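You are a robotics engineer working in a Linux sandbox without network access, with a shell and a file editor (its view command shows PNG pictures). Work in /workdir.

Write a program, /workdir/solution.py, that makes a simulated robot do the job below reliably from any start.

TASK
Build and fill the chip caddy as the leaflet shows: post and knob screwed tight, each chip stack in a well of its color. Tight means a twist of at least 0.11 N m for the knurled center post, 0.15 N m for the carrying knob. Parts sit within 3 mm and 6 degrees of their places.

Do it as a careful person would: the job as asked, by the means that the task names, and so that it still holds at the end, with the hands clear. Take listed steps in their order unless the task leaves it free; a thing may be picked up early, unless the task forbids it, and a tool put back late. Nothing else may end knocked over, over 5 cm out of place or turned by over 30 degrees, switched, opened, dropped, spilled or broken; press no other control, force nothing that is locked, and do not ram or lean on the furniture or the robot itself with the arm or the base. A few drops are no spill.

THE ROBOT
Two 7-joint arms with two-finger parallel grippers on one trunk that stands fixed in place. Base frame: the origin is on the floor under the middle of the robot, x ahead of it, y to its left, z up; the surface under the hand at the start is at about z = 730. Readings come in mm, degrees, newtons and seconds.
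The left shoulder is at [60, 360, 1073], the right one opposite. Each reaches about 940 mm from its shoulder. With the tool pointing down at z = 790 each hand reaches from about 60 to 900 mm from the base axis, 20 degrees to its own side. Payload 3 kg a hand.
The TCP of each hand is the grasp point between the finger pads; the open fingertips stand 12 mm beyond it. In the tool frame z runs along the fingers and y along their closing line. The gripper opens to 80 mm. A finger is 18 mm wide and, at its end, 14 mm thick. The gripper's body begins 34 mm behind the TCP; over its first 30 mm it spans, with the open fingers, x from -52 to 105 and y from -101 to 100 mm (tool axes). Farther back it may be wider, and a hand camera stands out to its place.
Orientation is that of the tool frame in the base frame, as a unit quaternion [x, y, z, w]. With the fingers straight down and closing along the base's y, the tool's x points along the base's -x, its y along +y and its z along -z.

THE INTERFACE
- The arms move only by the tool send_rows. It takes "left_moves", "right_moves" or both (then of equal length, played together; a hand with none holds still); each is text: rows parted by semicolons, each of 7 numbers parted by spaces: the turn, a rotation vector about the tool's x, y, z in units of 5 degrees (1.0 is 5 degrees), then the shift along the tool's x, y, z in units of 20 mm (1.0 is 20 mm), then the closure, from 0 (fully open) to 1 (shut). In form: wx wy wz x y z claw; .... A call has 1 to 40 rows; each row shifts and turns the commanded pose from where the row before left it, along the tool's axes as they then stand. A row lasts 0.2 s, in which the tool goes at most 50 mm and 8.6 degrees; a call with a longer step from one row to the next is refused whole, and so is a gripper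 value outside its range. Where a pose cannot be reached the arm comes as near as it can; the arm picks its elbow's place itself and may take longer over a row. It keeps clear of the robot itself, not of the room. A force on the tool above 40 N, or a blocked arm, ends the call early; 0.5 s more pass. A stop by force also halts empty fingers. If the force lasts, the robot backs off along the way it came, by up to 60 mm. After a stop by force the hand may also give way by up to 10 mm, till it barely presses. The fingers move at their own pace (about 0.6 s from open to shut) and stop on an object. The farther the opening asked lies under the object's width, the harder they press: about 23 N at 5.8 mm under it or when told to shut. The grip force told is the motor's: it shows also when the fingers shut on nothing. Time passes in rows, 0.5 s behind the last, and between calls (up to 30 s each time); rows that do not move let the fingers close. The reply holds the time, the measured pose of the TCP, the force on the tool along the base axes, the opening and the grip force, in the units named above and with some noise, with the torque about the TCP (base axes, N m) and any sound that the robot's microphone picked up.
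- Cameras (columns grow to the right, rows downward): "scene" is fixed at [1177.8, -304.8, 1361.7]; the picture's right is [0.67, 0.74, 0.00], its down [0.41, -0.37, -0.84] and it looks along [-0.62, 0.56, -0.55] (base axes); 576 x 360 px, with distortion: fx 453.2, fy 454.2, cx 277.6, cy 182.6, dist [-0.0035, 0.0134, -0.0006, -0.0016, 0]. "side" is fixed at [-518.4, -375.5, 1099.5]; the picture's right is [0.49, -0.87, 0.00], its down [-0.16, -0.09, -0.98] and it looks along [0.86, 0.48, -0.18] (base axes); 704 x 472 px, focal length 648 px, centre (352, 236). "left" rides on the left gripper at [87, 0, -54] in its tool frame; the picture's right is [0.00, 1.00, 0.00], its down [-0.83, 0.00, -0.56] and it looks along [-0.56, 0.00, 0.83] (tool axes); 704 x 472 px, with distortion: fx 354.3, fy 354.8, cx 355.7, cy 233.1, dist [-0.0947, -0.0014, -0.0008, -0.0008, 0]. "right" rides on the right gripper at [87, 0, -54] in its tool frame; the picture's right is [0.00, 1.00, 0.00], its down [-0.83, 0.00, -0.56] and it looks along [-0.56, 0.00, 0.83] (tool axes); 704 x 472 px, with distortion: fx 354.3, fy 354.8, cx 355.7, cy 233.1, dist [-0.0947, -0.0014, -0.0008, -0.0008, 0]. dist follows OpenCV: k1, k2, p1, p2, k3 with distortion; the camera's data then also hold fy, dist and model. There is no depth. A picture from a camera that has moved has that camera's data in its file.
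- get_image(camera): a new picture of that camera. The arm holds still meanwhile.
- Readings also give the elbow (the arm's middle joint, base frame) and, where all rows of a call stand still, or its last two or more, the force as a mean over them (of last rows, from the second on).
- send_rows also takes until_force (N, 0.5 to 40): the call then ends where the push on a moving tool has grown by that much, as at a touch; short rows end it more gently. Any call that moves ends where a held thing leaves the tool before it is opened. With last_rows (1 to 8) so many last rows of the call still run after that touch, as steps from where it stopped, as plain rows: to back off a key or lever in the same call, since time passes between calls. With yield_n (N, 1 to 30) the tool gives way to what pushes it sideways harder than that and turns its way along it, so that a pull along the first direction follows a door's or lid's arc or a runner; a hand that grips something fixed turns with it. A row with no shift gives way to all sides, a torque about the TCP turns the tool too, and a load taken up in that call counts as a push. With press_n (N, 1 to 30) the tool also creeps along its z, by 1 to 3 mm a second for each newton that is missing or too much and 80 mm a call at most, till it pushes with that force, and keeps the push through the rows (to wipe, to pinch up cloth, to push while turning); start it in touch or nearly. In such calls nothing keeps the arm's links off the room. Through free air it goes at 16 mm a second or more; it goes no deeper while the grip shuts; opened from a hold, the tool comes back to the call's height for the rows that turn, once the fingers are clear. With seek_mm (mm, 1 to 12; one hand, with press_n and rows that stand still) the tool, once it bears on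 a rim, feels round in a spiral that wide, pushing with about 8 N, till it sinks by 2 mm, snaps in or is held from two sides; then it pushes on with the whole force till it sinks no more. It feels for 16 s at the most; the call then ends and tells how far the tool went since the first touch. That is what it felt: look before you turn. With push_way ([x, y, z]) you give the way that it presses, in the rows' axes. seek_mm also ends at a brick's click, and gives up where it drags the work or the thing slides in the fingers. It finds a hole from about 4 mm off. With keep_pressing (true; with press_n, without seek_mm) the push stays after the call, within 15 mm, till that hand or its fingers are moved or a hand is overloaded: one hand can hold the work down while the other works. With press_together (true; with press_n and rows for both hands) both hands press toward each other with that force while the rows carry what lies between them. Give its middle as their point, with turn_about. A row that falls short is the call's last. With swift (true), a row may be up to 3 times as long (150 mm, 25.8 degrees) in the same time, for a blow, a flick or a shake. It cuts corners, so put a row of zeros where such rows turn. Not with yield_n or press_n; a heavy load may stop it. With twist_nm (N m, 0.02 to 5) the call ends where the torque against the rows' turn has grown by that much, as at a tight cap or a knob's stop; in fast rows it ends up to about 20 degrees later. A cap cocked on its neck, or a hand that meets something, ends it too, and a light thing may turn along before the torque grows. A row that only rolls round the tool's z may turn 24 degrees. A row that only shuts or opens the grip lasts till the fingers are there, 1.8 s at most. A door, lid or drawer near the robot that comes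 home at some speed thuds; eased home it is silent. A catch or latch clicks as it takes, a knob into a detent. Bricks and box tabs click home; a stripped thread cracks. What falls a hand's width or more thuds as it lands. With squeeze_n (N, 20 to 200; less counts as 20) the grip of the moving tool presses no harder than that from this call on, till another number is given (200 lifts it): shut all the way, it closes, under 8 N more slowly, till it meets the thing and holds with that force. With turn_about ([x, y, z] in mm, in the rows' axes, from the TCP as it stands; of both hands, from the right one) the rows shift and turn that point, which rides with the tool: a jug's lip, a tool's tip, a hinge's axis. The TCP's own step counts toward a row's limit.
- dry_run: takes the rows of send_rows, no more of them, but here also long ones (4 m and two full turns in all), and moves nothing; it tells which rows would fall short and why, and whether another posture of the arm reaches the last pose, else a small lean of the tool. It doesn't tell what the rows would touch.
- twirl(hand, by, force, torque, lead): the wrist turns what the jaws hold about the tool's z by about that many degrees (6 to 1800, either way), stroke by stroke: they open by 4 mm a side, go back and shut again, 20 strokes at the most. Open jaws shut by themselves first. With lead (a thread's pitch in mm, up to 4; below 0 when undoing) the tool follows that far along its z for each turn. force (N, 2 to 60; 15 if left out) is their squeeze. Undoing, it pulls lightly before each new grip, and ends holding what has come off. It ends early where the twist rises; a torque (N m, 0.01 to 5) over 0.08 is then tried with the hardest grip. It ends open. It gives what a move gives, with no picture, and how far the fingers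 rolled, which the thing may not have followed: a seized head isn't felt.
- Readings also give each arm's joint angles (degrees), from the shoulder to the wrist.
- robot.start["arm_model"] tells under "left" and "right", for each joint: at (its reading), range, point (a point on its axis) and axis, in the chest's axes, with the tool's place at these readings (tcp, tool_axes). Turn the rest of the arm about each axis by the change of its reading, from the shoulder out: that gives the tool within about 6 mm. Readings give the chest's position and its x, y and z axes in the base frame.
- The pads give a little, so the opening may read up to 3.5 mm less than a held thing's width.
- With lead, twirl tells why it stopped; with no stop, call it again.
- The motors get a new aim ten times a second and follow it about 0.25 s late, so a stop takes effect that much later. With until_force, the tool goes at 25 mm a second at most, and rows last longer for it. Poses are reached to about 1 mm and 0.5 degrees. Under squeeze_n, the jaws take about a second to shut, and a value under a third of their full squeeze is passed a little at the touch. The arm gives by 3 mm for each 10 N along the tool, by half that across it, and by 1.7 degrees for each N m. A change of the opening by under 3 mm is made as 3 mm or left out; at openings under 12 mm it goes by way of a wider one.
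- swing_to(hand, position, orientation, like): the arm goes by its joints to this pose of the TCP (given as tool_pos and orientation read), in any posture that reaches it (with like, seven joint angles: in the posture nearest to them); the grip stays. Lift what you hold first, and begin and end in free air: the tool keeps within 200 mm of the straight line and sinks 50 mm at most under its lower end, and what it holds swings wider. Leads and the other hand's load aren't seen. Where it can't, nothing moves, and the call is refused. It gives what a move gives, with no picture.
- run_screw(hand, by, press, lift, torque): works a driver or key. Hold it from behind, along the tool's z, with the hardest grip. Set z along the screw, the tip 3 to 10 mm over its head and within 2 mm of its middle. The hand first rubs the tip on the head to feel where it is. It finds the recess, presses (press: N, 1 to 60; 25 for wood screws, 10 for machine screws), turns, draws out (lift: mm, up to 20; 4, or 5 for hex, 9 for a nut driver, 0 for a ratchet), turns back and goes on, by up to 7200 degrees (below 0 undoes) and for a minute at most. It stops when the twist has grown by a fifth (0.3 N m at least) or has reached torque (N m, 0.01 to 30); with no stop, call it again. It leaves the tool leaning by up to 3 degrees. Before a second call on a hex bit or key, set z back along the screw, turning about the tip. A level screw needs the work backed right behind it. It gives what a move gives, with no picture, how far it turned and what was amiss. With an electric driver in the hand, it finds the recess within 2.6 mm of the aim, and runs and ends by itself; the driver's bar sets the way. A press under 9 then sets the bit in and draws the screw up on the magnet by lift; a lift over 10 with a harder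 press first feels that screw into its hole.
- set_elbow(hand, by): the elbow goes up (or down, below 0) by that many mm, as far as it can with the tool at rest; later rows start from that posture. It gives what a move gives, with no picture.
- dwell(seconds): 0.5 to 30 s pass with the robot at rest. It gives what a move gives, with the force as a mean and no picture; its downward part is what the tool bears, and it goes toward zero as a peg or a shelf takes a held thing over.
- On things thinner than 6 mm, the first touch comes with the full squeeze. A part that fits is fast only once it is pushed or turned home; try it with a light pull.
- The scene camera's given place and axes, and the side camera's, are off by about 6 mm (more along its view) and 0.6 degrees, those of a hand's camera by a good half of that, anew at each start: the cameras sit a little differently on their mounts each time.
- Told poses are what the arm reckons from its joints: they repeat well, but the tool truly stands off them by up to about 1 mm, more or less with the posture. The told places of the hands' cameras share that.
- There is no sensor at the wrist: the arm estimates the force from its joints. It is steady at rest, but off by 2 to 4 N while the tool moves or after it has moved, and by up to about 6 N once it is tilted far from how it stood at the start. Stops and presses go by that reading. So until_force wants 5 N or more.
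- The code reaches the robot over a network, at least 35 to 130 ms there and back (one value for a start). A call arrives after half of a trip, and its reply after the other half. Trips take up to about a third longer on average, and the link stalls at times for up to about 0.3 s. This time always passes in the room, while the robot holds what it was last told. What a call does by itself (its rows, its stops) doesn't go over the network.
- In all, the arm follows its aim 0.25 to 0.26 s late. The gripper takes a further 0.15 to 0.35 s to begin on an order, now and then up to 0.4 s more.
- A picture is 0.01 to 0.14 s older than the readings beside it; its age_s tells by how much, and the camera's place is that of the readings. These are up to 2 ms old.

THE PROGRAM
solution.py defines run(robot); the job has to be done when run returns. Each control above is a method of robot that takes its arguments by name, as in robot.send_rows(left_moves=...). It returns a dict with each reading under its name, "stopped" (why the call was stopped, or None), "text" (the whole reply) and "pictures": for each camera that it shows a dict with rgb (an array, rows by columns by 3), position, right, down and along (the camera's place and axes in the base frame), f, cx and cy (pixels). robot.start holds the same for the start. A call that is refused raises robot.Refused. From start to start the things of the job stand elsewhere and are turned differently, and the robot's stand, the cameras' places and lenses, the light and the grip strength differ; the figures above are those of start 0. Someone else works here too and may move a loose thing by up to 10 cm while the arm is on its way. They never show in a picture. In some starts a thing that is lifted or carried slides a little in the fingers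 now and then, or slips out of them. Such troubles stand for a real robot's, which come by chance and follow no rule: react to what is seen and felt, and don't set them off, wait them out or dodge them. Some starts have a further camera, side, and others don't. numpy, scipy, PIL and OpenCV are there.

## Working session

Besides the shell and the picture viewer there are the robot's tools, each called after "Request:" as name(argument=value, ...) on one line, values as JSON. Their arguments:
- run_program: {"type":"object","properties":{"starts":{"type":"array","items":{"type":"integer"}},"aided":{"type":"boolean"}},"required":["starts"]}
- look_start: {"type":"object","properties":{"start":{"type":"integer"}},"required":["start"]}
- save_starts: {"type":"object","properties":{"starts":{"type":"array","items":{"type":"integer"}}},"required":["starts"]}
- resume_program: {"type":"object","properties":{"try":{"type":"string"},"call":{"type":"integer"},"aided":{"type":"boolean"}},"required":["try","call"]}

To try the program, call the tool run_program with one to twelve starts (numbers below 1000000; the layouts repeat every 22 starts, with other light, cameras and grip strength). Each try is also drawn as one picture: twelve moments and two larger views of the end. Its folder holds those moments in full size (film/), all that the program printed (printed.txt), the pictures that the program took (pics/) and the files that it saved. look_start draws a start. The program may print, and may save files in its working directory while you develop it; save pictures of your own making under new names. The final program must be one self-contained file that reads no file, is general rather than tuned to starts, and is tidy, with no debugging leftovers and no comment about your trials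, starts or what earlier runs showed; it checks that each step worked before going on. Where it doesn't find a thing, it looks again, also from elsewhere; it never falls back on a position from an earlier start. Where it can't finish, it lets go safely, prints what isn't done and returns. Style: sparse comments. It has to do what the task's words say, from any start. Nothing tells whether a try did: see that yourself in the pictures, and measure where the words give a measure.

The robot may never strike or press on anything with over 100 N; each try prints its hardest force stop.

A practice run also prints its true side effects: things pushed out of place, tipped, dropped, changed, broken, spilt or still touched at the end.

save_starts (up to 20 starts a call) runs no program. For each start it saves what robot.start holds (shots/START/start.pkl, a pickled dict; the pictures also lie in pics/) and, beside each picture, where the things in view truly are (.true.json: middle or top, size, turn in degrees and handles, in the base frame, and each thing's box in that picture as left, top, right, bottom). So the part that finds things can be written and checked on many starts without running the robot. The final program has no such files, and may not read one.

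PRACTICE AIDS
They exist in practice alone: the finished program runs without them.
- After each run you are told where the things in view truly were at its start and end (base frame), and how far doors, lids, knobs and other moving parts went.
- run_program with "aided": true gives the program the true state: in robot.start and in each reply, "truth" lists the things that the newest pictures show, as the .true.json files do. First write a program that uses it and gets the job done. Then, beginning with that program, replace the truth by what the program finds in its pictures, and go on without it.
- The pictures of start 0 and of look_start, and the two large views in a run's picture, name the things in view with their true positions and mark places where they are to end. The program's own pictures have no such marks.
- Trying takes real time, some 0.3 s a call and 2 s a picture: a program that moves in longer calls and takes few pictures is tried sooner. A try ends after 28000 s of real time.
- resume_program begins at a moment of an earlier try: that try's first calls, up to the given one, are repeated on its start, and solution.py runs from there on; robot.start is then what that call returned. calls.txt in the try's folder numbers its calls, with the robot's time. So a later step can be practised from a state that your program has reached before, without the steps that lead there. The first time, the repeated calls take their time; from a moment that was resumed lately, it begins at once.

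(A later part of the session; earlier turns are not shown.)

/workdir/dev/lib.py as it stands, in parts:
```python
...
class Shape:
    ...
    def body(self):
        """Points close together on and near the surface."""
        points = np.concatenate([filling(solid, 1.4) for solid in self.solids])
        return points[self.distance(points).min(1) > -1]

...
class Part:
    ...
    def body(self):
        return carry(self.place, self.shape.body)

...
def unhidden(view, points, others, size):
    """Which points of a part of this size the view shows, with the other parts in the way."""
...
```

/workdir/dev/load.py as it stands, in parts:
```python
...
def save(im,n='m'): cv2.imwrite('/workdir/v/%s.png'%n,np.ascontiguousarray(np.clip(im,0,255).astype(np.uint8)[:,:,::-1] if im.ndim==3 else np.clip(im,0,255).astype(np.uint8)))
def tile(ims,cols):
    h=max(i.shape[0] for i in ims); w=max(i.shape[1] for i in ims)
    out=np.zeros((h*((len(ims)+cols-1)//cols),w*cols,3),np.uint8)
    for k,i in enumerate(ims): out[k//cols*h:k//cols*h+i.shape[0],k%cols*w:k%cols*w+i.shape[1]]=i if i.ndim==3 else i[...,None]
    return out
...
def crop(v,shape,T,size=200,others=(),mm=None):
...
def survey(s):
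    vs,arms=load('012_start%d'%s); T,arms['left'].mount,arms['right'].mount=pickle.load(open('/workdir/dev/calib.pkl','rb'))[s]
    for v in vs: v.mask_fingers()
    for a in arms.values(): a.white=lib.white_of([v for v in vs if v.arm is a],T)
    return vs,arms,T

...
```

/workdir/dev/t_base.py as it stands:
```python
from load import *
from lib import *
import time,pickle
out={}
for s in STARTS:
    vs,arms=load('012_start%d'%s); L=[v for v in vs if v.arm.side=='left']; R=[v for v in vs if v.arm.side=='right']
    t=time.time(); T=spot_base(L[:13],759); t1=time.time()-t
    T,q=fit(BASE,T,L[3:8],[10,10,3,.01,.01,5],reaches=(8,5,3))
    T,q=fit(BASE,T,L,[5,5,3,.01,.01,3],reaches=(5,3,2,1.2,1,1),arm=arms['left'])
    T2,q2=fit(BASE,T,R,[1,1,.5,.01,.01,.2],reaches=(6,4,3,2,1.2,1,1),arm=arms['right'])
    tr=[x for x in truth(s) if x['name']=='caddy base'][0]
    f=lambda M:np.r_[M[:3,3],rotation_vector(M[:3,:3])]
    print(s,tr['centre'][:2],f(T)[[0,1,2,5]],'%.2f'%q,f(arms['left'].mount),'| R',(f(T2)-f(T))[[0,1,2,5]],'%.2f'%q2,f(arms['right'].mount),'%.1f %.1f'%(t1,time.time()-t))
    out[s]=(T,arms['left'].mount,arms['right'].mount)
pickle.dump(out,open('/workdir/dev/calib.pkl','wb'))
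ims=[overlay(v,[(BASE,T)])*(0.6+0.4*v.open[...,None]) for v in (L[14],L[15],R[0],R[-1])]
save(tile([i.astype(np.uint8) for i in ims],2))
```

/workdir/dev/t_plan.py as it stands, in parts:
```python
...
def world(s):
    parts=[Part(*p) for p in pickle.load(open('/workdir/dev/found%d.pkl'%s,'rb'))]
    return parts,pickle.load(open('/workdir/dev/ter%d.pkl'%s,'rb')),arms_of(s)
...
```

Request:
run_program(starts=[22,23,24,28,29,31,32,33,34,35,38,43], aided=true)

```text
start 22: the program ran to its end; ended at 54 s after 50 calls; force stops 0; side effects: none; picture: runs/013_start22/film.png
truly, at the start (base frame, mm): caddy base middle [588.0, 255.0, 755.0], turned 0.0 degrees; brass pillar middle [779.0, 6.0, 755.0], turned 14.0 degrees; brass pillar middle [650.0, 22.0, 764.0], turned 4.0 degrees; brass pillar middle [740.0, 20.0, 764.0], turned -178.0 degrees; brass pillar middle [743.0, 82.0, 764.0], turned 49.0 degrees; guide plate middle [370.0, 127.0, 751.0], turned 0.0 degrees; white chip stack middle [852.0, 267.0, 780.0], turned -54.0 degrees; red chip stack middle [751.0, 343.0, 780.0], turned 47.0 degrees; green chip stack middle [855.0, 96.0, 780.0], turned 84.0 degrees; blue chip stack middle [751.0, 199.0, 780.0], turned 141.0 degrees; white chip stack middle [751.0, 127.0, 780.0], turned -172.0 degrees; red chip stack middle [824.0, 199.0, 780.0], turned -125.0 degrees; green chip stack middle [751.0, 271.0, 780.0], turned -78.0 degrees; blue chip stack middle [857.0, 367.0, 780.0], turned -3.0 degrees; purple card deck middle [295.0, 358.0, 783.0], turned 157.0 degrees; purple card deck middle [411.0, 320.0, 783.0], turned 0.0 degrees
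truly, at the end (base frame, mm): caddy base middle [588.0, 255.0, 755.0], turned 0.0 degrees; brass pillar middle [779.0, 6.0, 755.0], turned 14.0 degrees; brass pillar middle [650.0, 22.0, 764.0], turned 4.0 degrees; brass pillar middle [740.0, 20.0, 764.0], turned -178.0 degrees; brass pillar middle [743.0, 82.0, 764.0], turned 49.0 degrees; guide plate middle [370.0, 127.0, 751.0], turned 0.0 degrees; white chip stack middle [852.0, 267.0, 780.0], turned -54.0 degrees; red chip stack middle [751.0, 343.0, 780.0], turned 47.0 degrees; green chip stack middle [855.0, 96.0, 780.0], turned 84.0 degrees; blue chip stack middle [751.0, 199.0, 780.0], turned 141.0 degrees; white chip stack middle [751.0, 127.0, 780.0], turned -172.0 degrees; red chip stack middle [824.0, 199.0, 780.0], turned -125.0 degrees; green chip stack middle [751.0, 271.0, 780.0], turned -78.0 degrees; blue chip stack middle [857.0, 367.0, 780.0], turned -3.0 degrees; purple card deck middle [295.0, 358.0, 783.0], turned 157.0 degrees; purple card deck middle [411.0, 320.0, 783.0], turned 0.0 degrees

start 23: the program ran to its end; ended at 55 s after 50 calls; force stops 0; side effects: none; picture: runs/013_start23/film.png
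truly, at the start (base frame, mm): caddy base middle [588.0, 205.0, 755.0], turned 0.0 degrees; brass pillar middle [676.0, -31.0, 764.0], turned -48.0 degrees; brass pillar middle [540.0, -23.0, 764.0], turned -44.0 degrees; brass pillar middle [673.0, 7.0, 764.0], turned -137.0 degrees; brass pillar middle [717.0, -30.0, 746.0], turned -176.0 degrees; guide plate middle [370.0, 77.0, 751.0], turned 0.0 degrees; white chip stack middle [824.0, 221.0, 780.0], turned 0.0 degrees; red chip stack middle [751.0, 293.0, 780.0], turned 47.0 degrees; green chip stack middle [843.0, 81.0, 780.0], turned 14.0 degrees; blue chip stack middle [751.0, 149.0, 780.0], turned 141.0 degrees; white chip stack middle [751.0, 77.0, 780.0], turned -172.0 degrees; red chip stack middle [824.0, 149.0, 780.0], turned -125.0 degrees; green chip stack middle [751.0, 221.0, 780.0], turned -78.0 degrees; blue chip stack middle [824.0, 293.0, 780.0], turned -31.0 degrees; purple card deck middle [313.0, 270.0, 783.0], turned 0.0 degrees; purple card deck middle [333.0, 222.0, 783.0], turned -39.0 degrees
truly, at the end (base frame, mm): caddy base middle [588.0, 205.0, 755.0], turned 0.0 degrees; brass pillar middle [676.0, -31.0, 764.0], turned -48.0 degrees; brass pillar middle [540.0, -23.0, 764.0], turned -44.0 degrees; brass pillar middle [673.0, 7.0, 764.0], turned -137.0 degrees; brass pillar middle [717.0, -30.0, 746.0], turned -176.0 degrees; guide plate middle [370.0, 77.0, 751.0], turned 0.0 degrees; white chip stack middle [824.0, 221.0, 780.0], turned 0.0 degrees; red chip stack middle [751.0, 293.0, 780.0], turned 47.0 degrees; green chip stack middle [843.0, 81.0, 780.0], turned 14.0 degrees; blue chip stack middle [751.0, 149.0, 780.0], turned 141.0 degrees; white chip stack middle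 [751.0, 77.0, 780.0], turned -172.0 degrees; red chip stack middle [824.0, 149.0, 780.0], turned -125.0 degrees; green chip stack middle [751.0, 221.0, 780.0], turned -78.0 degrees; blue chip stack middle [824.0, 293.0, 780.0], turned -31.0 degrees; purple card deck middle [313.0, 270.0, 783.0], turned 0.0 degrees; purple card deck middle [333.0, 222.0, 783.0], turned -39.0 degrees

start 24: the program ran to its end; ended at 55 s after 50 calls; force stops 0; side effects: none; picture: runs/013_start24/film.png
truly, at the start (base frame, mm): caddy base middle [588.0, 155.0, 755.0], turned 0.0 degrees; brass pillar middle [518.0, -45.0, 766.0], turned 0.0 degrees; brass pillar middle [698.0, -114.0, 737.0], turned 167.0 degrees; brass pillar middle [692.0, -45.0, 766.0], turned -151.0 degrees; brass pillar middle [601.0, -54.0, 764.0], turned 125.0 degrees; guide plate middle [370.0, 27.0, 751.0], turned 0.0 degrees; white chip stack middle [824.0, 171.0, 780.0], turned 0.0 degrees; red chip stack middle [751.0, 243.0, 780.0], turned 47.0 degrees; green chip stack middle [852.0, 16.0, 780.0], turned -160.0 degrees; blue chip stack middle [751.0, 99.0, 780.0], turned 141.0 degrees; white chip stack middle [608.0, -150.0, 749.0], turned -5.0 degrees; red chip stack middle [850.0, 93.0, 780.0], turned 167.0 degrees; green chip stack middle [751.0, 171.0, 780.0], turned -78.0 degrees; blue chip stack middle [824.0, 243.0, 780.0], turned -31.0 degrees; purple card deck middle [313.0, 220.0, 783.0], turned 0.0 degrees; purple card deck middle [411.0, 220.0, 783.0], turned 0.0 degrees
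truly, at the end (base frame, mm): caddy base middle [588.0, 155.0, 755.0], turned 0.0 degrees; brass pillar middle [518.0, -45.0, 766.0], turned 0.0 degrees; brass pillar middle [698.0, -114.0, 737.0], turned 167.0 degrees; brass pillar middle [692.0, -45.0, 766.0], turned -151.0 degrees; brass pillar middle [601.0, -54.0, 764.0], turned 125.0 degrees; guide plate middle [370.0, 27.0, 751.0], turned 0.0 degrees; white chip stack middle [824.0, 171.0, 780.0], turned 0.0 degrees; red chip stack middle [751.0, 243.0, 780.0], turned 47.0 degrees; green chip stack middle [852.0, 16.0, 780.0], turned -160.0 degrees; blue chip stack middle [751.0, 99.0, 780.0], turned 141.0 degrees; white chip stack middle [608.0, -150.0, 749.0], turned -5.0 degrees; red chip stack middle [850.0, 93.0, 780.0], turned 167.0 degrees; green chip stack middle [751.0, 171.0, 780.0], turned -78.0 degrees; blue chip stack middle [824.0, 243.0, 780.0], turned -31.0 degrees; purple card deck middle [313.0, 220.0, 783.0], turned 0.0 degrees; purple card deck middle [411.0, 220.0, 783.0], turned 0.0 degrees

start 28: the program ran to its end; ended at 61 s after 50 calls; force stops 0; side effects: none; picture: runs/013_start28/film.png
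truly, at the start (base frame, mm): caddy base middle [588.0, 205.0, 755.0], turned 0.0 degrees; brass pillar middle [598.0, -61.0, 737.0], turned 4.0 degrees; brass pillar middle [767.0, -43.0, 755.0], turned 175.0 degrees; brass pillar middle [657.0, -62.0, 737.0], turned 6.0 degrees; brass pillar middle [546.0, -25.0, 764.0], turned 121.0 degrees; guide plate middle [370.0, 77.0, 751.0], turned 0.0 degrees; white chip stack middle [817.0, 231.0, 780.0], turned 6.0 degrees; red chip stack middle [751.0, 293.0, 780.0], turned 47.0 degrees; green chip stack middle [824.0, 77.0, 780.0], turned 94.0 degrees; blue chip stack middle [751.0, 149.0, 780.0], turned 141.0 degrees; white chip stack middle [751.0, 77.0, 780.0], turned -172.0 degrees; red chip stack middle [851.0, 137.0, 780.0], turned -74.0 degrees; green chip stack middle [751.0, 221.0, 780.0], turned -78.0 degrees; blue chip stack middle [857.0, 316.0, 780.0], turned -95.0 degrees; purple card deck middle [329.0, 224.0, 783.0], turned 2.0 degrees; purple card deck middle [411.0, 270.0, 783.0], turned 0.0 degrees
truly, at the end (base frame, mm): caddy base middle [588.0, 205.0, 755.0], turned 0.0 degrees; brass pillar middle [598.0, -61.0, 737.0], turned 4.0 degrees; brass pillar middle [767.0, -43.0, 755.0], turned 175.0 degrees; brass pillar middle [657.0, -62.0, 737.0], turned 6.0 degrees; brass pillar middle [546.0, -25.0, 764.0], turned 121.0 degrees; guide plate middle [370.0, 77.0, 751.0], turned 0.0 degrees; white chip stack middle [817.0, 231.0, 780.0], turned 6.0 degrees; red chip stack middle [751.0, 293.0, 780.0], turned 47.0 degrees; green chip stack middle [824.0, 77.0, 780.0], turned 94.0 degrees; blue chip stack middle [751.0, 149.0, 780.0], turned 141.0 degrees; white chip stack middle [751.0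, 77.0, 780.0], turned -172.0 degrees; red chip stack middle [851.0, 137.0, 780.0], turned -74.0 degrees; green chip stack middle [751.0, 221.0, 780.0], turned -78.0 degrees; blue chip stack middle [857.0, 316.0, 780.0], turned -95.0 degrees; purple card deck middle [329.0, 224.0, 783.0], turned 2.0 degrees; purple card deck middle [411.0, 270.0, 783.0], turned 0.0 degrees

start 29: the program ran to its end; ended at 61 s after 50 calls; force stops 0; side effects: none; picture: runs/013_start29/film.png
truly, at the start (base frame, mm): caddy base middle [588.0, 205.0, 755.0], turned 0.0 degrees; brass pillar middle [560.0, -26.0, 764.0], turned -83.0 degrees; brass pillar middle [609.0, -9.0, 764.0], turned -46.0 degrees; brass pillar middle [522.0, -31.0, 764.0], turned -50.0 degrees; brass pillar middle [553.0, 11.0, 764.0], turned 142.0 degrees; guide plate middle [370.0, 77.0, 751.0], turned 0.0 degrees; white chip stack middle [824.0, 221.0, 780.0], turned 0.0 degrees; red chip stack middle [751.0, 293.0, 780.0], turned 47.0 degrees; green chip stack middle [824.0, 77.0, 780.0], turned 94.0 degrees; blue chip stack middle [751.0, 149.0, 780.0], turned 141.0 degrees; white chip stack middle [751.0, 77.0, 780.0], turned -172.0 degrees; red chip stack middle [824.0, 149.0, 780.0], turned -125.0 degrees; green chip stack middle [751.0, 221.0, 780.0], turned -78.0 degrees; blue chip stack middle [854.0, 292.0, 780.0], turned 22.0 degrees; purple card deck middle [361.0, 224.0, 783.0], turned 148.0 degrees; purple card deck middle [287.0, 312.0, 783.0], turned -174.0 degrees
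truly, at the end (base frame, mm): caddy base middle [588.0, 205.0, 755.0], turned 0.0 degrees; brass pillar middle [560.0, -26.0, 764.0], turned -83.0 degrees; brass pillar middle [609.0, -9.0, 764.0], turned -46.0 degrees; brass pillar middle [522.0, -31.0, 764.0], turned -50.0 degrees; brass pillar middle [553.0, 11.0, 764.0], turned 142.0 degrees; guide plate middle [370.0, 77.0, 751.0], turned 0.0 degrees; white chip stack middle [824.0, 221.0, 780.0], turned 0.0 degrees; red chip stack middle [751.0, 293.0, 780.0], turned 47.0 degrees; green chip stack middle [824.0, 77.0, 780.0], turned 94.0 degrees; blue chip stack middle [751.0, 149.0, 780.0], turned 141.0 degrees; white chip stack middle [751.0, 77.0, 780.0], turned -172.0 degrees; red chip stack middle [824.0, 149.0, 780.0], turned -125.0 degrees; green chip stack middle [751.0, 221.0, 780.0], turned -78.0 degrees; blue chip stack middle [854.0, 292.0, 780.0], turned 22.0 degrees; purple card deck middle [361.0, 224.0, 783.0], turned 148.0 degrees; purple card deck middle [287.0, 312.0, 783.0], turned -174.0 degrees

start 31: the program ran to its end; ended at 64 s after 50 calls; force stops 0; side effects: none; picture: runs/013_start31/film.png
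truly, at the start (base frame, mm): caddy base middle [588.0, 255.0, 755.0], turned 0.0 degrees; brass pillar middle [615.0, -11.0, 737.0], turned 179.0 degrees; brass pillar middle [564.0, 90.0, 764.0], turned 93.0 degrees; brass pillar middle [721.0, 21.0, 764.0], turned -150.0 degrees; brass pillar middle [677.0, 85.0, 764.0], turned -19.0 degrees; guide plate middle [370.0, 127.0, 751.0], turned 0.0 degrees; white chip stack middle [824.0, 271.0, 780.0], turned 0.0 degrees; red chip stack middle [751.0, 343.0, 780.0], turned 47.0 degrees; green chip stack middle [824.0, 127.0, 780.0], turned 94.0 degrees; blue chip stack middle [751.0, 199.0, 780.0], turned 141.0 degrees; white chip stack middle [751.0, 127.0, 780.0], turned -172.0 degrees; red chip stack middle [824.0, 199.0, 780.0], turned -125.0 degrees; green chip stack middle [751.0, 271.0, 780.0], turned -78.0 degrees; blue chip stack middle [918.0, 365.0, 749.0], turned -92.0 degrees; purple card deck middle [313.0, 320.0, 783.0], turned 0.0 degrees; purple card deck middle [411.0, 320.0, 783.0], turned 0.0 degrees
truly, at the end (base frame, mm): caddy base middle [588.0, 255.0, 755.0], turned 0.0 degrees; brass pillar middle [615.0, -11.0, 737.0], turned 179.0 degrees; brass pillar middle [564.0, 90.0, 764.0], turned 93.0 degrees; brass pillar middle [721.0, 21.0, 764.0], turned -150.0 degrees; brass pillar middle [677.0, 85.0, 764.0], turned -19.0 degrees; guide plate middle [370.0, 127.0, 751.0], turned 0.0 degrees; white chip stack middle [824.0, 271.0, 780.0], turned 0.0 degrees; red chip stack middle [751.0, 343.0, 780.0], turned 47.0 degrees; green chip stack middle [824.0, 127.0, 780.0], turned 94.0 degrees; blue chip stack middle [751.0, 199.0, 780.0], turned 141.0 degrees; white chip stack middle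 [751.0, 127.0, 780.0], turned -172.0 degrees; red chip stack middle [824.0, 199.0, 780.0], turned -125.0 degrees; green chip stack middle [751.0, 271.0, 780.0], turned -78.0 degrees; blue chip stack middle [918.0, 365.0, 749.0], turned -92.0 degrees; purple card deck middle [313.0, 320.0, 783.0], turned 0.0 degrees; purple card deck middle [411.0, 320.0, 783.0], turned 0.0 degrees

start 32: the program ran to its end; ended at 58 s after 50 calls; force stops 0; side effects: none; picture: runs/013_start32/film.png
truly, at the start (base frame, mm): caddy base middle [588.0, 205.0, 755.0], turned 0.0 degrees; brass pillar middle [713.0, 20.0, 764.0], turned 108.0 degrees; brass pillar middle [607.0, 33.0, 764.0], turned 104.0 degrees; brass pillar middle [638.0, -62.0, 737.0], turned -10.0 degrees; brass pillar middle [508.0, -44.0, 755.0], turned 21.0 degrees; guide plate middle [370.0, 77.0, 751.0], turned 0.0 degrees; white chip stack middle [824.0, 221.0, 780.0], turned 0.0 degrees; red chip stack middle [751.0, 293.0, 780.0], turned 47.0 degrees; green chip stack middle [824.0, 77.0, 780.0], turned 94.0 degrees; blue chip stack middle [751.0, 149.0, 780.0], turned 141.0 degrees; white chip stack middle [751.0, 77.0, 780.0], turned -172.0 degrees; red chip stack middle [849.0, 159.0, 780.0], turned -85.0 degrees; green chip stack middle [751.0, 221.0, 780.0], turned -78.0 degrees; blue chip stack middle [824.0, 293.0, 780.0], turned -31.0 degrees; purple card deck middle [362.0, 229.0, 783.0], turned 13.0 degrees; purple card deck middle [411.0, 270.0, 783.0], turned 0.0 degrees
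truly, at the end (base frame, mm): caddy base middle [588.0, 205.0, 755.0], turned 0.0 degrees; brass pillar middle [713.0, 20.0, 764.0], turned 108.0 degrees; brass pillar middle [607.0, 33.0, 764.0], turned 104.0 degrees; brass pillar middle [638.0, -62.0, 737.0], turned -10.0 degrees; brass pillar middle [508.0, -44.0, 755.0], turned 21.0 degrees; guide plate middle [370.0, 77.0, 751.0], turned 0.0 degrees; white chip stack middle [824.0, 221.0, 780.0], turned 0.0 degrees; red chip stack middle [751.0, 293.0, 780.0], turned 47.0 degrees; green chip stack middle [824.0, 77.0, 780.0], turned 94.0 degrees; blue chip stack middle [751.0, 149.0, 780.0], turned 141.0 degrees; white chip stack middle [751.0, 77.0, 780.0], turned -172.0 degrees; red chip stack middle [849.0, 159.0, 780.0], turned -85.0 degrees; green chip stack middle [751.0, 221.0, 780.0], turned -78.0 degrees; blue chip stack middle [824.0, 293.0, 780.0], turned -31.0 degrees; purple card deck middle [362.0, 229.0, 783.0], turned 13.0 degrees; purple card deck middle [411.0, 270.0, 783.0], turned 0.0 degrees

start 33: the program ran to its end; ended at 52 s after 50 calls; force stops 0; side effects: none; picture: runs/013_start33/film.png
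truly, at the start (base frame, mm): caddy base middle [588.0, 205.0, 755.0], turned 0.0 degrees; brass pillar middle [535.0, 17.0, 764.0], turned 96.0 degrees; brass pillar middle [651.0, -61.0, 737.0], turned -178.0 degrees; brass pillar middle [584.0, -12.0, 764.0], turned 12.0 degrees; brass pillar middle [727.0, 26.0, 764.0], turned 66.0 degrees; guide plate middle [370.0, 77.0, 751.0], turned 0.0 degrees; white chip stack middle [824.0, 221.0, 780.0], turned 0.0 degrees; red chip stack middle [751.0, 293.0, 780.0], turned 47.0 degrees; green chip stack middle [839.0, 71.0, 780.0], turned -132.0 degrees; blue chip stack middle [751.0, 149.0, 780.0], turned 141.0 degrees; white chip stack middle [751.0, 77.0, 780.0], turned -172.0 degrees; red chip stack middle [824.0, 149.0, 780.0], turned -125.0 degrees; green chip stack middle [751.0, 221.0, 780.0], turned -78.0 degrees; blue chip stack middle [925.0, 313.0, 749.0], turned 88.0 degrees; purple card deck middle [313.0, 270.0, 783.0], turned 0.0 degrees; purple card deck middle [411.0, 270.0, 783.0], turned 0.0 degrees
truly, at the end (base frame, mm): caddy base middle [588.0, 205.0, 755.0], turned 0.0 degrees; brass pillar middle [535.0, 17.0, 764.0], turned 96.0 degrees; brass pillar middle [651.0, -61.0, 737.0], turned -178.0 degrees; brass pillar middle [584.0, -12.0, 764.0], turned 12.0 degrees; brass pillar middle [727.0, 26.0, 764.0], turned 66.0 degrees; guide plate middle [370.0, 77.0, 751.0], turned 0.0 degrees; white chip stack middle [824.0, 221.0, 780.0], turned 0.0 degrees; red chip stack middle [751.0, 293.0, 780.0], turned 47.0 degrees; green chip stack middle [839.0, 71.0, 780.0], turned -132.0 degrees; blue chip stack middle [751.0, 149.0, 780.0], turned 141.0 degrees; white chip stack middle [751.0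, 77.0, 780.0], turned -172.0 degrees; red chip stack middle [824.0, 149.0, 780.0], turned -125.0 degrees; green chip stack middle [751.0, 221.0, 780.0], turned -78.0 degrees; blue chip stack middle [925.0, 313.0, 749.0], turned 88.0 degrees; purple card deck middle [313.0, 270.0, 783.0], turned 0.0 degrees; purple card deck middle [411.0, 270.0, 783.0], turned 0.0 degrees

start 34: the program ran to its end; ended at 58 s after 50 calls; force stops 0; side effects: none; picture: runs/013_start34/film.png
truly, at the start (base frame, mm): caddy base middle [588.0, 205.0, 755.0], turned 0.0 degrees; brass pillar middle [773.0, -61.0, 737.0], turned -4.0 degrees; brass pillar middle [505.0, -61.0, 737.0], turned -10.0 degrees; brass pillar middle [634.0, 26.0, 764.0], turned -71.0 degrees; brass pillar middle [621.0, -68.0, 737.0], turned -169.0 degrees; guide plate middle [370.0, 77.0, 751.0], turned 0.0 degrees; white chip stack middle [824.0, 221.0, 780.0], turned 0.0 degrees; red chip stack middle [832.0, -27.0, 780.0], turned 118.0 degrees; green chip stack middle [824.0, 77.0, 780.0], turned 94.0 degrees; blue chip stack middle [751.0, 149.0, 780.0], turned 141.0 degrees; white chip stack middle [751.0, 77.0, 780.0], turned -172.0 degrees; red chip stack middle [824.0, 149.0, 780.0], turned -125.0 degrees; green chip stack middle [751.0, 221.0, 780.0], turned -78.0 degrees; blue chip stack middle [824.0, 293.0, 780.0], turned -31.0 degrees; purple card deck middle [317.0, 317.0, 783.0], turned 2.0 degrees; purple card deck middle [411.0, 270.0, 783.0], turned 0.0 degrees
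truly, at the end (base frame, mm): caddy base middle [588.0, 205.0, 755.0], turned 0.0 degrees; brass pillar middle [773.0, -61.0, 737.0], turned -4.0 degrees; brass pillar middle [505.0, -61.0, 737.0], turned -10.0 degrees; brass pillar middle [634.0, 26.0, 764.0], turned -71.0 degrees; brass pillar middle [621.0, -68.0, 737.0], turned -169.0 degrees; guide plate middle [370.0, 77.0, 751.0], turned 0.0 degrees; white chip stack middle [824.0, 221.0, 780.0], turned 0.0 degrees; red chip stack middle [832.0, -27.0, 780.0], turned 118.0 degrees; green chip stack middle [824.0, 77.0, 780.0], turned 94.0 degrees; blue chip stack middle [751.0, 149.0, 780.0], turned 141.0 degrees; white chip stack middle [751.0, 77.0, 780.0], turned -172.0 degrees; red chip stack middle [824.0, 149.0, 780.0], turned -125.0 degrees; green chip stack middle [751.0, 221.0, 780.0], turned -78.0 degrees; blue chip stack middle [824.0, 293.0, 780.0], turned -31.0 degrees; purple card deck middle [317.0, 317.0, 783.0], turned 2.0 degrees; purple card deck middle [411.0, 270.0, 783.0], turned 0.0 degrees

start 35: the program ran to its end; ended at 56 s after 50 calls; force stops 0; side effects: none; picture: runs/013_start35/film.png
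truly, at the start (base frame, mm): caddy base middle [588.0, 205.0, 755.0], turned 0.0 degrees; brass pillar middle [604.0, -42.0, 755.0], turned -136.0 degrees; brass pillar middle [635.0, 38.0, 764.0], turned -76.0 degrees; brass pillar middle [688.0, -44.0, 755.0], turned 13.0 degrees; brass pillar middle [593.0, 46.0, 746.0], turned 157.0 degrees; guide plate middle [370.0, 77.0, 751.0], turned 0.0 degrees; white chip stack middle [824.0, 221.0, 780.0], turned 0.0 degrees; red chip stack middle [751.0, 293.0, 780.0], turned 47.0 degrees; green chip stack middle [824.0, 77.0, 780.0], turned 94.0 degrees; blue chip stack middle [751.0, 149.0, 780.0], turned 141.0 degrees; white chip stack middle [751.0, 77.0, 780.0], turned -172.0 degrees; red chip stack middle [851.0, 150.0, 780.0], turned 64.0 degrees; green chip stack middle [751.0, 221.0, 780.0], turned -78.0 degrees; blue chip stack middle [824.0, 293.0, 780.0], turned -31.0 degrees; purple card deck middle [313.0, 270.0, 783.0], turned 0.0 degrees; purple card deck middle [312.0, 229.0, 783.0], turned 13.0 degrees
truly, at the end (base frame, mm): caddy base middle [588.0, 205.0, 755.0], turned 0.0 degrees; brass pillar middle [604.0, -42.0, 755.0], turned -136.0 degrees; brass pillar middle [635.0, 38.0, 764.0], turned -76.0 degrees; brass pillar middle [688.0, -44.0, 755.0], turned 13.0 degrees; brass pillar middle [593.0, 46.0, 746.0], turned 157.0 degrees; guide plate middle [370.0, 77.0, 751.0], turned 0.0 degrees; white chip stack middle [824.0, 221.0, 780.0], turned 0.0 degrees; red chip stack middle [751.0, 293.0, 780.0], turned 47.0 degrees; green chip stack middle [824.0, 77.0, 780.0], turned 94.0 degrees; blue chip stack middle [751.0, 149.0, 780.0], turned 141.0 degrees; white chip stack middle [751.0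, 77.0, 780.0], turned -172.0 degrees; red chip stack middle [851.0, 150.0, 780.0], turned 64.0 degrees; green chip stack middle [751.0, 221.0, 780.0], turned -78.0 degrees; blue chip stack middle [824.0, 293.0, 780.0], turned -31.0 degrees; purple card deck middle [313.0, 270.0, 783.0], turned 0.0 degrees; purple card deck middle [312.0, 229.0, 783.0], turned 13.0 degrees

start 38: the program ran to its end; ended at 60 s after 50 calls; force stops 0; side effects: none; picture: runs/013_start38/film.png
truly, at the start (base frame, mm): caddy base middle [588.0, 305.0, 755.0], turned 0.0 degrees; brass pillar middle [533.0, 131.0, 764.0], turned -163.0 degrees; brass pillar middle [750.0, 108.0, 764.0], turned -162.0 degrees; brass pillar middle [747.0, 38.0, 737.0], turned -180.0 degrees; brass pillar middle [540.0, 75.0, 764.0], turned -110.0 degrees; guide plate middle [370.0, 177.0, 751.0], turned 0.0 degrees; white chip stack middle [824.0, 321.0, 780.0], turned 0.0 degrees; red chip stack middle [751.0, 393.0, 780.0], turned 47.0 degrees; green chip stack middle [824.0, 177.0, 780.0], turned 94.0 degrees; blue chip stack middle [751.0, 249.0, 780.0], turned 141.0 degrees; white chip stack middle [751.0, 177.0, 780.0], turned -172.0 degrees; red chip stack middle [824.0, 249.0, 780.0], turned -125.0 degrees; green chip stack middle [751.0, 321.0, 780.0], turned -78.0 degrees; blue chip stack middle [847.0, 385.0, 780.0], turned -52.0 degrees; purple card deck middle [347.0, 402.0, 783.0], turned 178.0 degrees; purple card deck middle [411.0, 370.0, 783.0], turned 0.0 degrees
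truly, at the end (base frame, mm): caddy base middle [588.0, 305.0, 755.0], turned 0.0 degrees; brass pillar middle [533.0, 131.0, 764.0], turned -163.0 degrees; brass pillar middle [750.0, 108.0, 764.0], turned -162.0 degrees; brass pillar middle [747.0, 38.0, 737.0], turned -180.0 degrees; brass pillar middle [540.0, 75.0, 764.0], turned -110.0 degrees; guide plate middle [370.0, 177.0, 751.0], turned 0.0 degrees; white chip stack middle [824.0, 321.0, 780.0], turned 0.0 degrees; red chip stack middle [751.0, 393.0, 780.0], turned 47.0 degrees; green chip stack middle [824.0, 177.0, 780.0], turned 94.0 degrees; blue chip stack middle [751.0, 249.0, 780.0], turned 141.0 degrees; white chip stack middle [751.0, 177.0, 780.0], turned -172.0 degrees; red chip stack middle [824.0, 249.0, 780.0], turned -125.0 degrees; green chip stack middle [751.0, 321.0, 780.0], turned -78.0 degrees; blue chip stack middle [847.0, 385.0, 780.0], turned -52.0 degrees; purple card deck middle [347.0, 402.0, 783.0], turned 178.0 degrees; purple card deck middle [411.0, 370.0, 783.0], turned 0.0 degrees

start 43: the program ran to its end; ended at 54 s after 50 calls; force stops 0; side effects: none; picture: runs/013_start43/film.png
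truly, at the start (base frame, mm): caddy base middle [588.0, 205.0, 755.0], turned 0.0 degrees; brass pillar middle [567.0, -29.0, 764.0], turned -140.0 degrees; brass pillar middle [736.0, -26.0, 764.0], turned -67.0 degrees; brass pillar middle [684.0, 32.0, 764.0], turned 1.0 degrees; brass pillar middle [597.0, -22.0, 746.0], turned -56.0 degrees; guide plate middle [370.0, 77.0, 751.0], turned 0.0 degrees; white chip stack middle [824.0, 221.0, 780.0], turned 0.0 degrees; red chip stack middle [795.0, 279.0, 780.0], turned 87.0 degrees; green chip stack middle [848.0, 81.0, 780.0], turned 77.0 degrees; blue chip stack middle [751.0, 149.0, 780.0], turned 141.0 degrees; white chip stack middle [789.0, -106.0, 749.0], turned -172.0 degrees; red chip stack middle [824.0, 149.0, 780.0], turned -125.0 degrees; green chip stack middle [751.0, 221.0, 780.0], turned -78.0 degrees; blue chip stack middle [930.0, 308.0, 749.0], turned 82.0 degrees; purple card deck middle [313.0, 270.0, 783.0], turned 0.0 degrees; purple card deck middle [411.0, 270.0, 783.0], turned 0.0 degrees
truly, at the end (base frame, mm): caddy base middle [588.0, 205.0, 755.0], turned 0.0 degrees; brass pillar middle [567.0, -29.0, 764.0], turned -140.0 degrees; brass pillar middle [736.0, -26.0, 764.0], turned -67.0 degrees; brass pillar middle [684.0, 32.0, 764.0], turned 1.0 degrees; brass pillar middle [597.0, -22.0, 746.0], turned -56.0 degrees; guide plate middle [370.0, 77.0, 751.0], turned 0.0 degrees; white chip stack middle [824.0, 221.0, 780.0], turned 0.0 degrees; red chip stack middle [795.0, 279.0, 780.0], turned 87.0 degrees; green chip stack middle [848.0, 81.0, 780.0], turned 77.0 degrees; blue chip stack middle [751.0, 149.0, 780.0], turned 141.0 degrees; white chip stack middle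 [789.0, -106.0, 749.0], turned -172.0 degrees; red chip stack middle [824.0, 149.0, 780.0], turned -125.0 degrees; green chip stack middle [751.0, 221.0, 780.0], turned -78.0 degrees; blue chip stack middle [930.0, 308.0, 749.0], turned 82.0 degrees; purple card deck middle [313.0, 270.0, 783.0], turned 0.0 degrees; purple card deck middle [411.0, 270.0, 783.0], turned 0.0 degrees
```

```bash
cd /workdir/dev && sed -i "s/load('012_start%d'%s)/load('01[23]_start%d'%s)/" load.py t_base.py && sed -i "s/^STARTS=.*/STARTS=tuple(range(22,44))/" load.py && sed -i "s#^save(tile(\[cv2.imread.*##" t_find.py && python3 t_base.py 2>&1 | cut -c1-170 | awk '{print}' > /tmp/base.txt; cut -c1-150 /tmp/base.txt | awk 'NR%4==1'; (python3 t_find.py 22 23 24 25 26 27 28 29 30 31 32 > /tmp/f1.txt 2>&1 &); python3 t_find.py 33 34 35 36 37 38 39 40 41 42 43 > /tmp/f2.txt 2>&1; sleep 10; grep passes /tmp/f1.txt /tmp/f2.txt | cut -c13-160
```

```text
22 [588.0, 255.0] [588.07 254.18 759.49  -0.14] 0.76 [ 1.21 -0.19  0.52  0.24  0.22 -0.22] | R [-0.21  1.44  0.24  0.05] 0.76 [ 1.54 -3.26 -3.05  0.25
26 [583.0, 196.0] [582.2  196.7  759.18   0.55] 0.81 [ 0.45  1.86  1.01 -0.38  0.07 -0.35] | R [-0.33 -0.44 -0.08 -0.09] 0.73 [-1.56 -3.72 -0.64 -0.1 
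30 [594.0, 256.0] [592.71 256.44 760.3   -0.23] 0.74 [ 4.08 -2.87 -1.43 -0.27 -0.28 -0.41] | R [ 1.21 -0.81  0.08 -0.1 ] 0.77 [ 1.45  0.44 -4.48  0.14
34 [588.0, 205.0] [588.65 204.86 759.56   0.02] 0.83 [ 0.64  0.28  3.22 -0.22 -0.21  0.18] | R [-0.4  -0.31  0.13 -0.09] 0.72 [-0.57  3.43  2.68 -0.06
38 [588.0, 305.0] [587.53 303.78 758.92  -0.07] 0.79 [ 2.56  2.18 -0.46  0.44 -0.04  0.03] | R [0.79 0.83 0.73 0.  ] 0.75 [ 5.54  0.94 -1.33 -0.09  0.
42 [588.0, 305.0] [588.48 304.5  760.22  -0.08] 0.76 [ 0.04 -2.09  1.37  0.5   0.18 -0.09] | R [-1.66  0.92 -0.1   0.14] 0.66 [ 4.23 -0.27  0.14  0.11
passes 1 22 18 t 3.2 22.3 28.3  blu:1.6/0.59/0
passes 1 23 18 t 3.3 21.7 27.6 
passes 1 24 18 t 2.8 20.5 26.4 
passes 1 25 18 t 3.0 19.9 25.6 
passes 1 26 18 t 2.8 20.0 26.2 
passes 1 27 18 t 2.8 19.6 25.2 
passes 1 28 18 t 2.8 21.6 26.9  gre:2.8/0.57/0 pil:3.3/0.73/0 pil:3.1/0.68/89
passes 1 29 18 t 2.8 20.3 25.9 
passes 1 30 18 t 2.7 20.7 26.5  blu:3.3/0.69/0
passes 1 31 18 t 2.7 19.3 24.9 
passes 1 32 18 t 2.7 19.9 24.7  pil:3.2/0.85/1
passes 1 33 18 t 3.4 21.5 28.0 
passes 1 34 18 t 3.3 21.1 27.0  red:665.7/0.76/85
passes 1 35 18 t 2.9 21.1 27.1 
passes 1 36 18 t 2.9 20.0 25.3 
passes 1 37 18 t 2.7 19.5 25.5 
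passes 2 38 18 t 2.7 24.4 29.6 
passes 1 39 18 t 2.9 19.9 26.9 
passes 1 40 18 t 3.0 18.9 24.6 
passes 1 41 18 t 2.8 19.5 25.3 
passes 1 42 18 t 2.6 19.2 24.5 
passes 1 43 18 t 2.6 17.8 22.7  red:677.3/0.74/80
```

```bash
cd /workdir/dev && python3 t_find.py 34 43 -v | grep -E "^red|passes"; cat > t_c.py <<'E'
from t_plan import *
ims=[]
for s in (34,43):
    parts,ter,arms=world(s); vs,_,T=survey(s)
    p=[p for p in parts if p.name=='red stack' and p.tilt>50][0]
    best=sorted(vs,key=lambda v:-unhidden(v,p.body[::200],[],40).mean()/np.linalg.norm(v.eye-p.centre))[:3]
    print(p.centre,[round(float(unhidden(v,p.body[::200],[],40).mean()),2) for v in vs])
    ims+=[crop(v,p.shape,p.place,240,mm=90) for v in best]
save(tile(ims,6))
E
python3 t_c.py
```

```text
passes 1 34 18 t 2.7 17.0 22.2  red:665.7/0.76/85
red stack 0.68 0.78 0.68 [832.68 -27.37 781.06] True
red stack 0.46 0.68 0.46 [824.64 148.71 781.05] False
red stack 0.19 0.27 0.19 [1028.25  400.96  780.51] False
red stack 0.49 0.73 0.49 [168.2   17.53 756.68] True
passes 1 43 18 t 3.0 17.1 21.8  red:677.3/0.74/80
red stack 0.20 0.24 0.20 [1029.07  397.69  786.5 ] False
red stack 0.46 0.67 0.46 [795.83 278.92 780.71] True
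red stack 0.45 0.68 0.45 [824.76 148.94 780.71] False
red stack 0.48 0.74 0.48 [168.29 -19.03 756.45] True
[168.2   17.53 756.68] [0.48, 0.3, 0.03, 0.0, 0.0, 0.0, 0.0, 0.0, 0.0, 0.0, 0.0, 0.0, 0.0, 0.0, 0.0, 0.0, 0.0, 0.0, 0.0, 0.0, 0.0, 0.0, 0.0, 0.0]
[168.29 -19.03 756.45] [0.61, 0.39, 0.06, 0.0, 0.0, 0.0, 0.0, 0.0, 0.0, 0.0, 0.0, 0.0, 0.0, 0.0, 0.0, 0.0, 0.0, 0.0, 0.0, 0.0, 0.0, 0.0, 0.0, 0.0]
```

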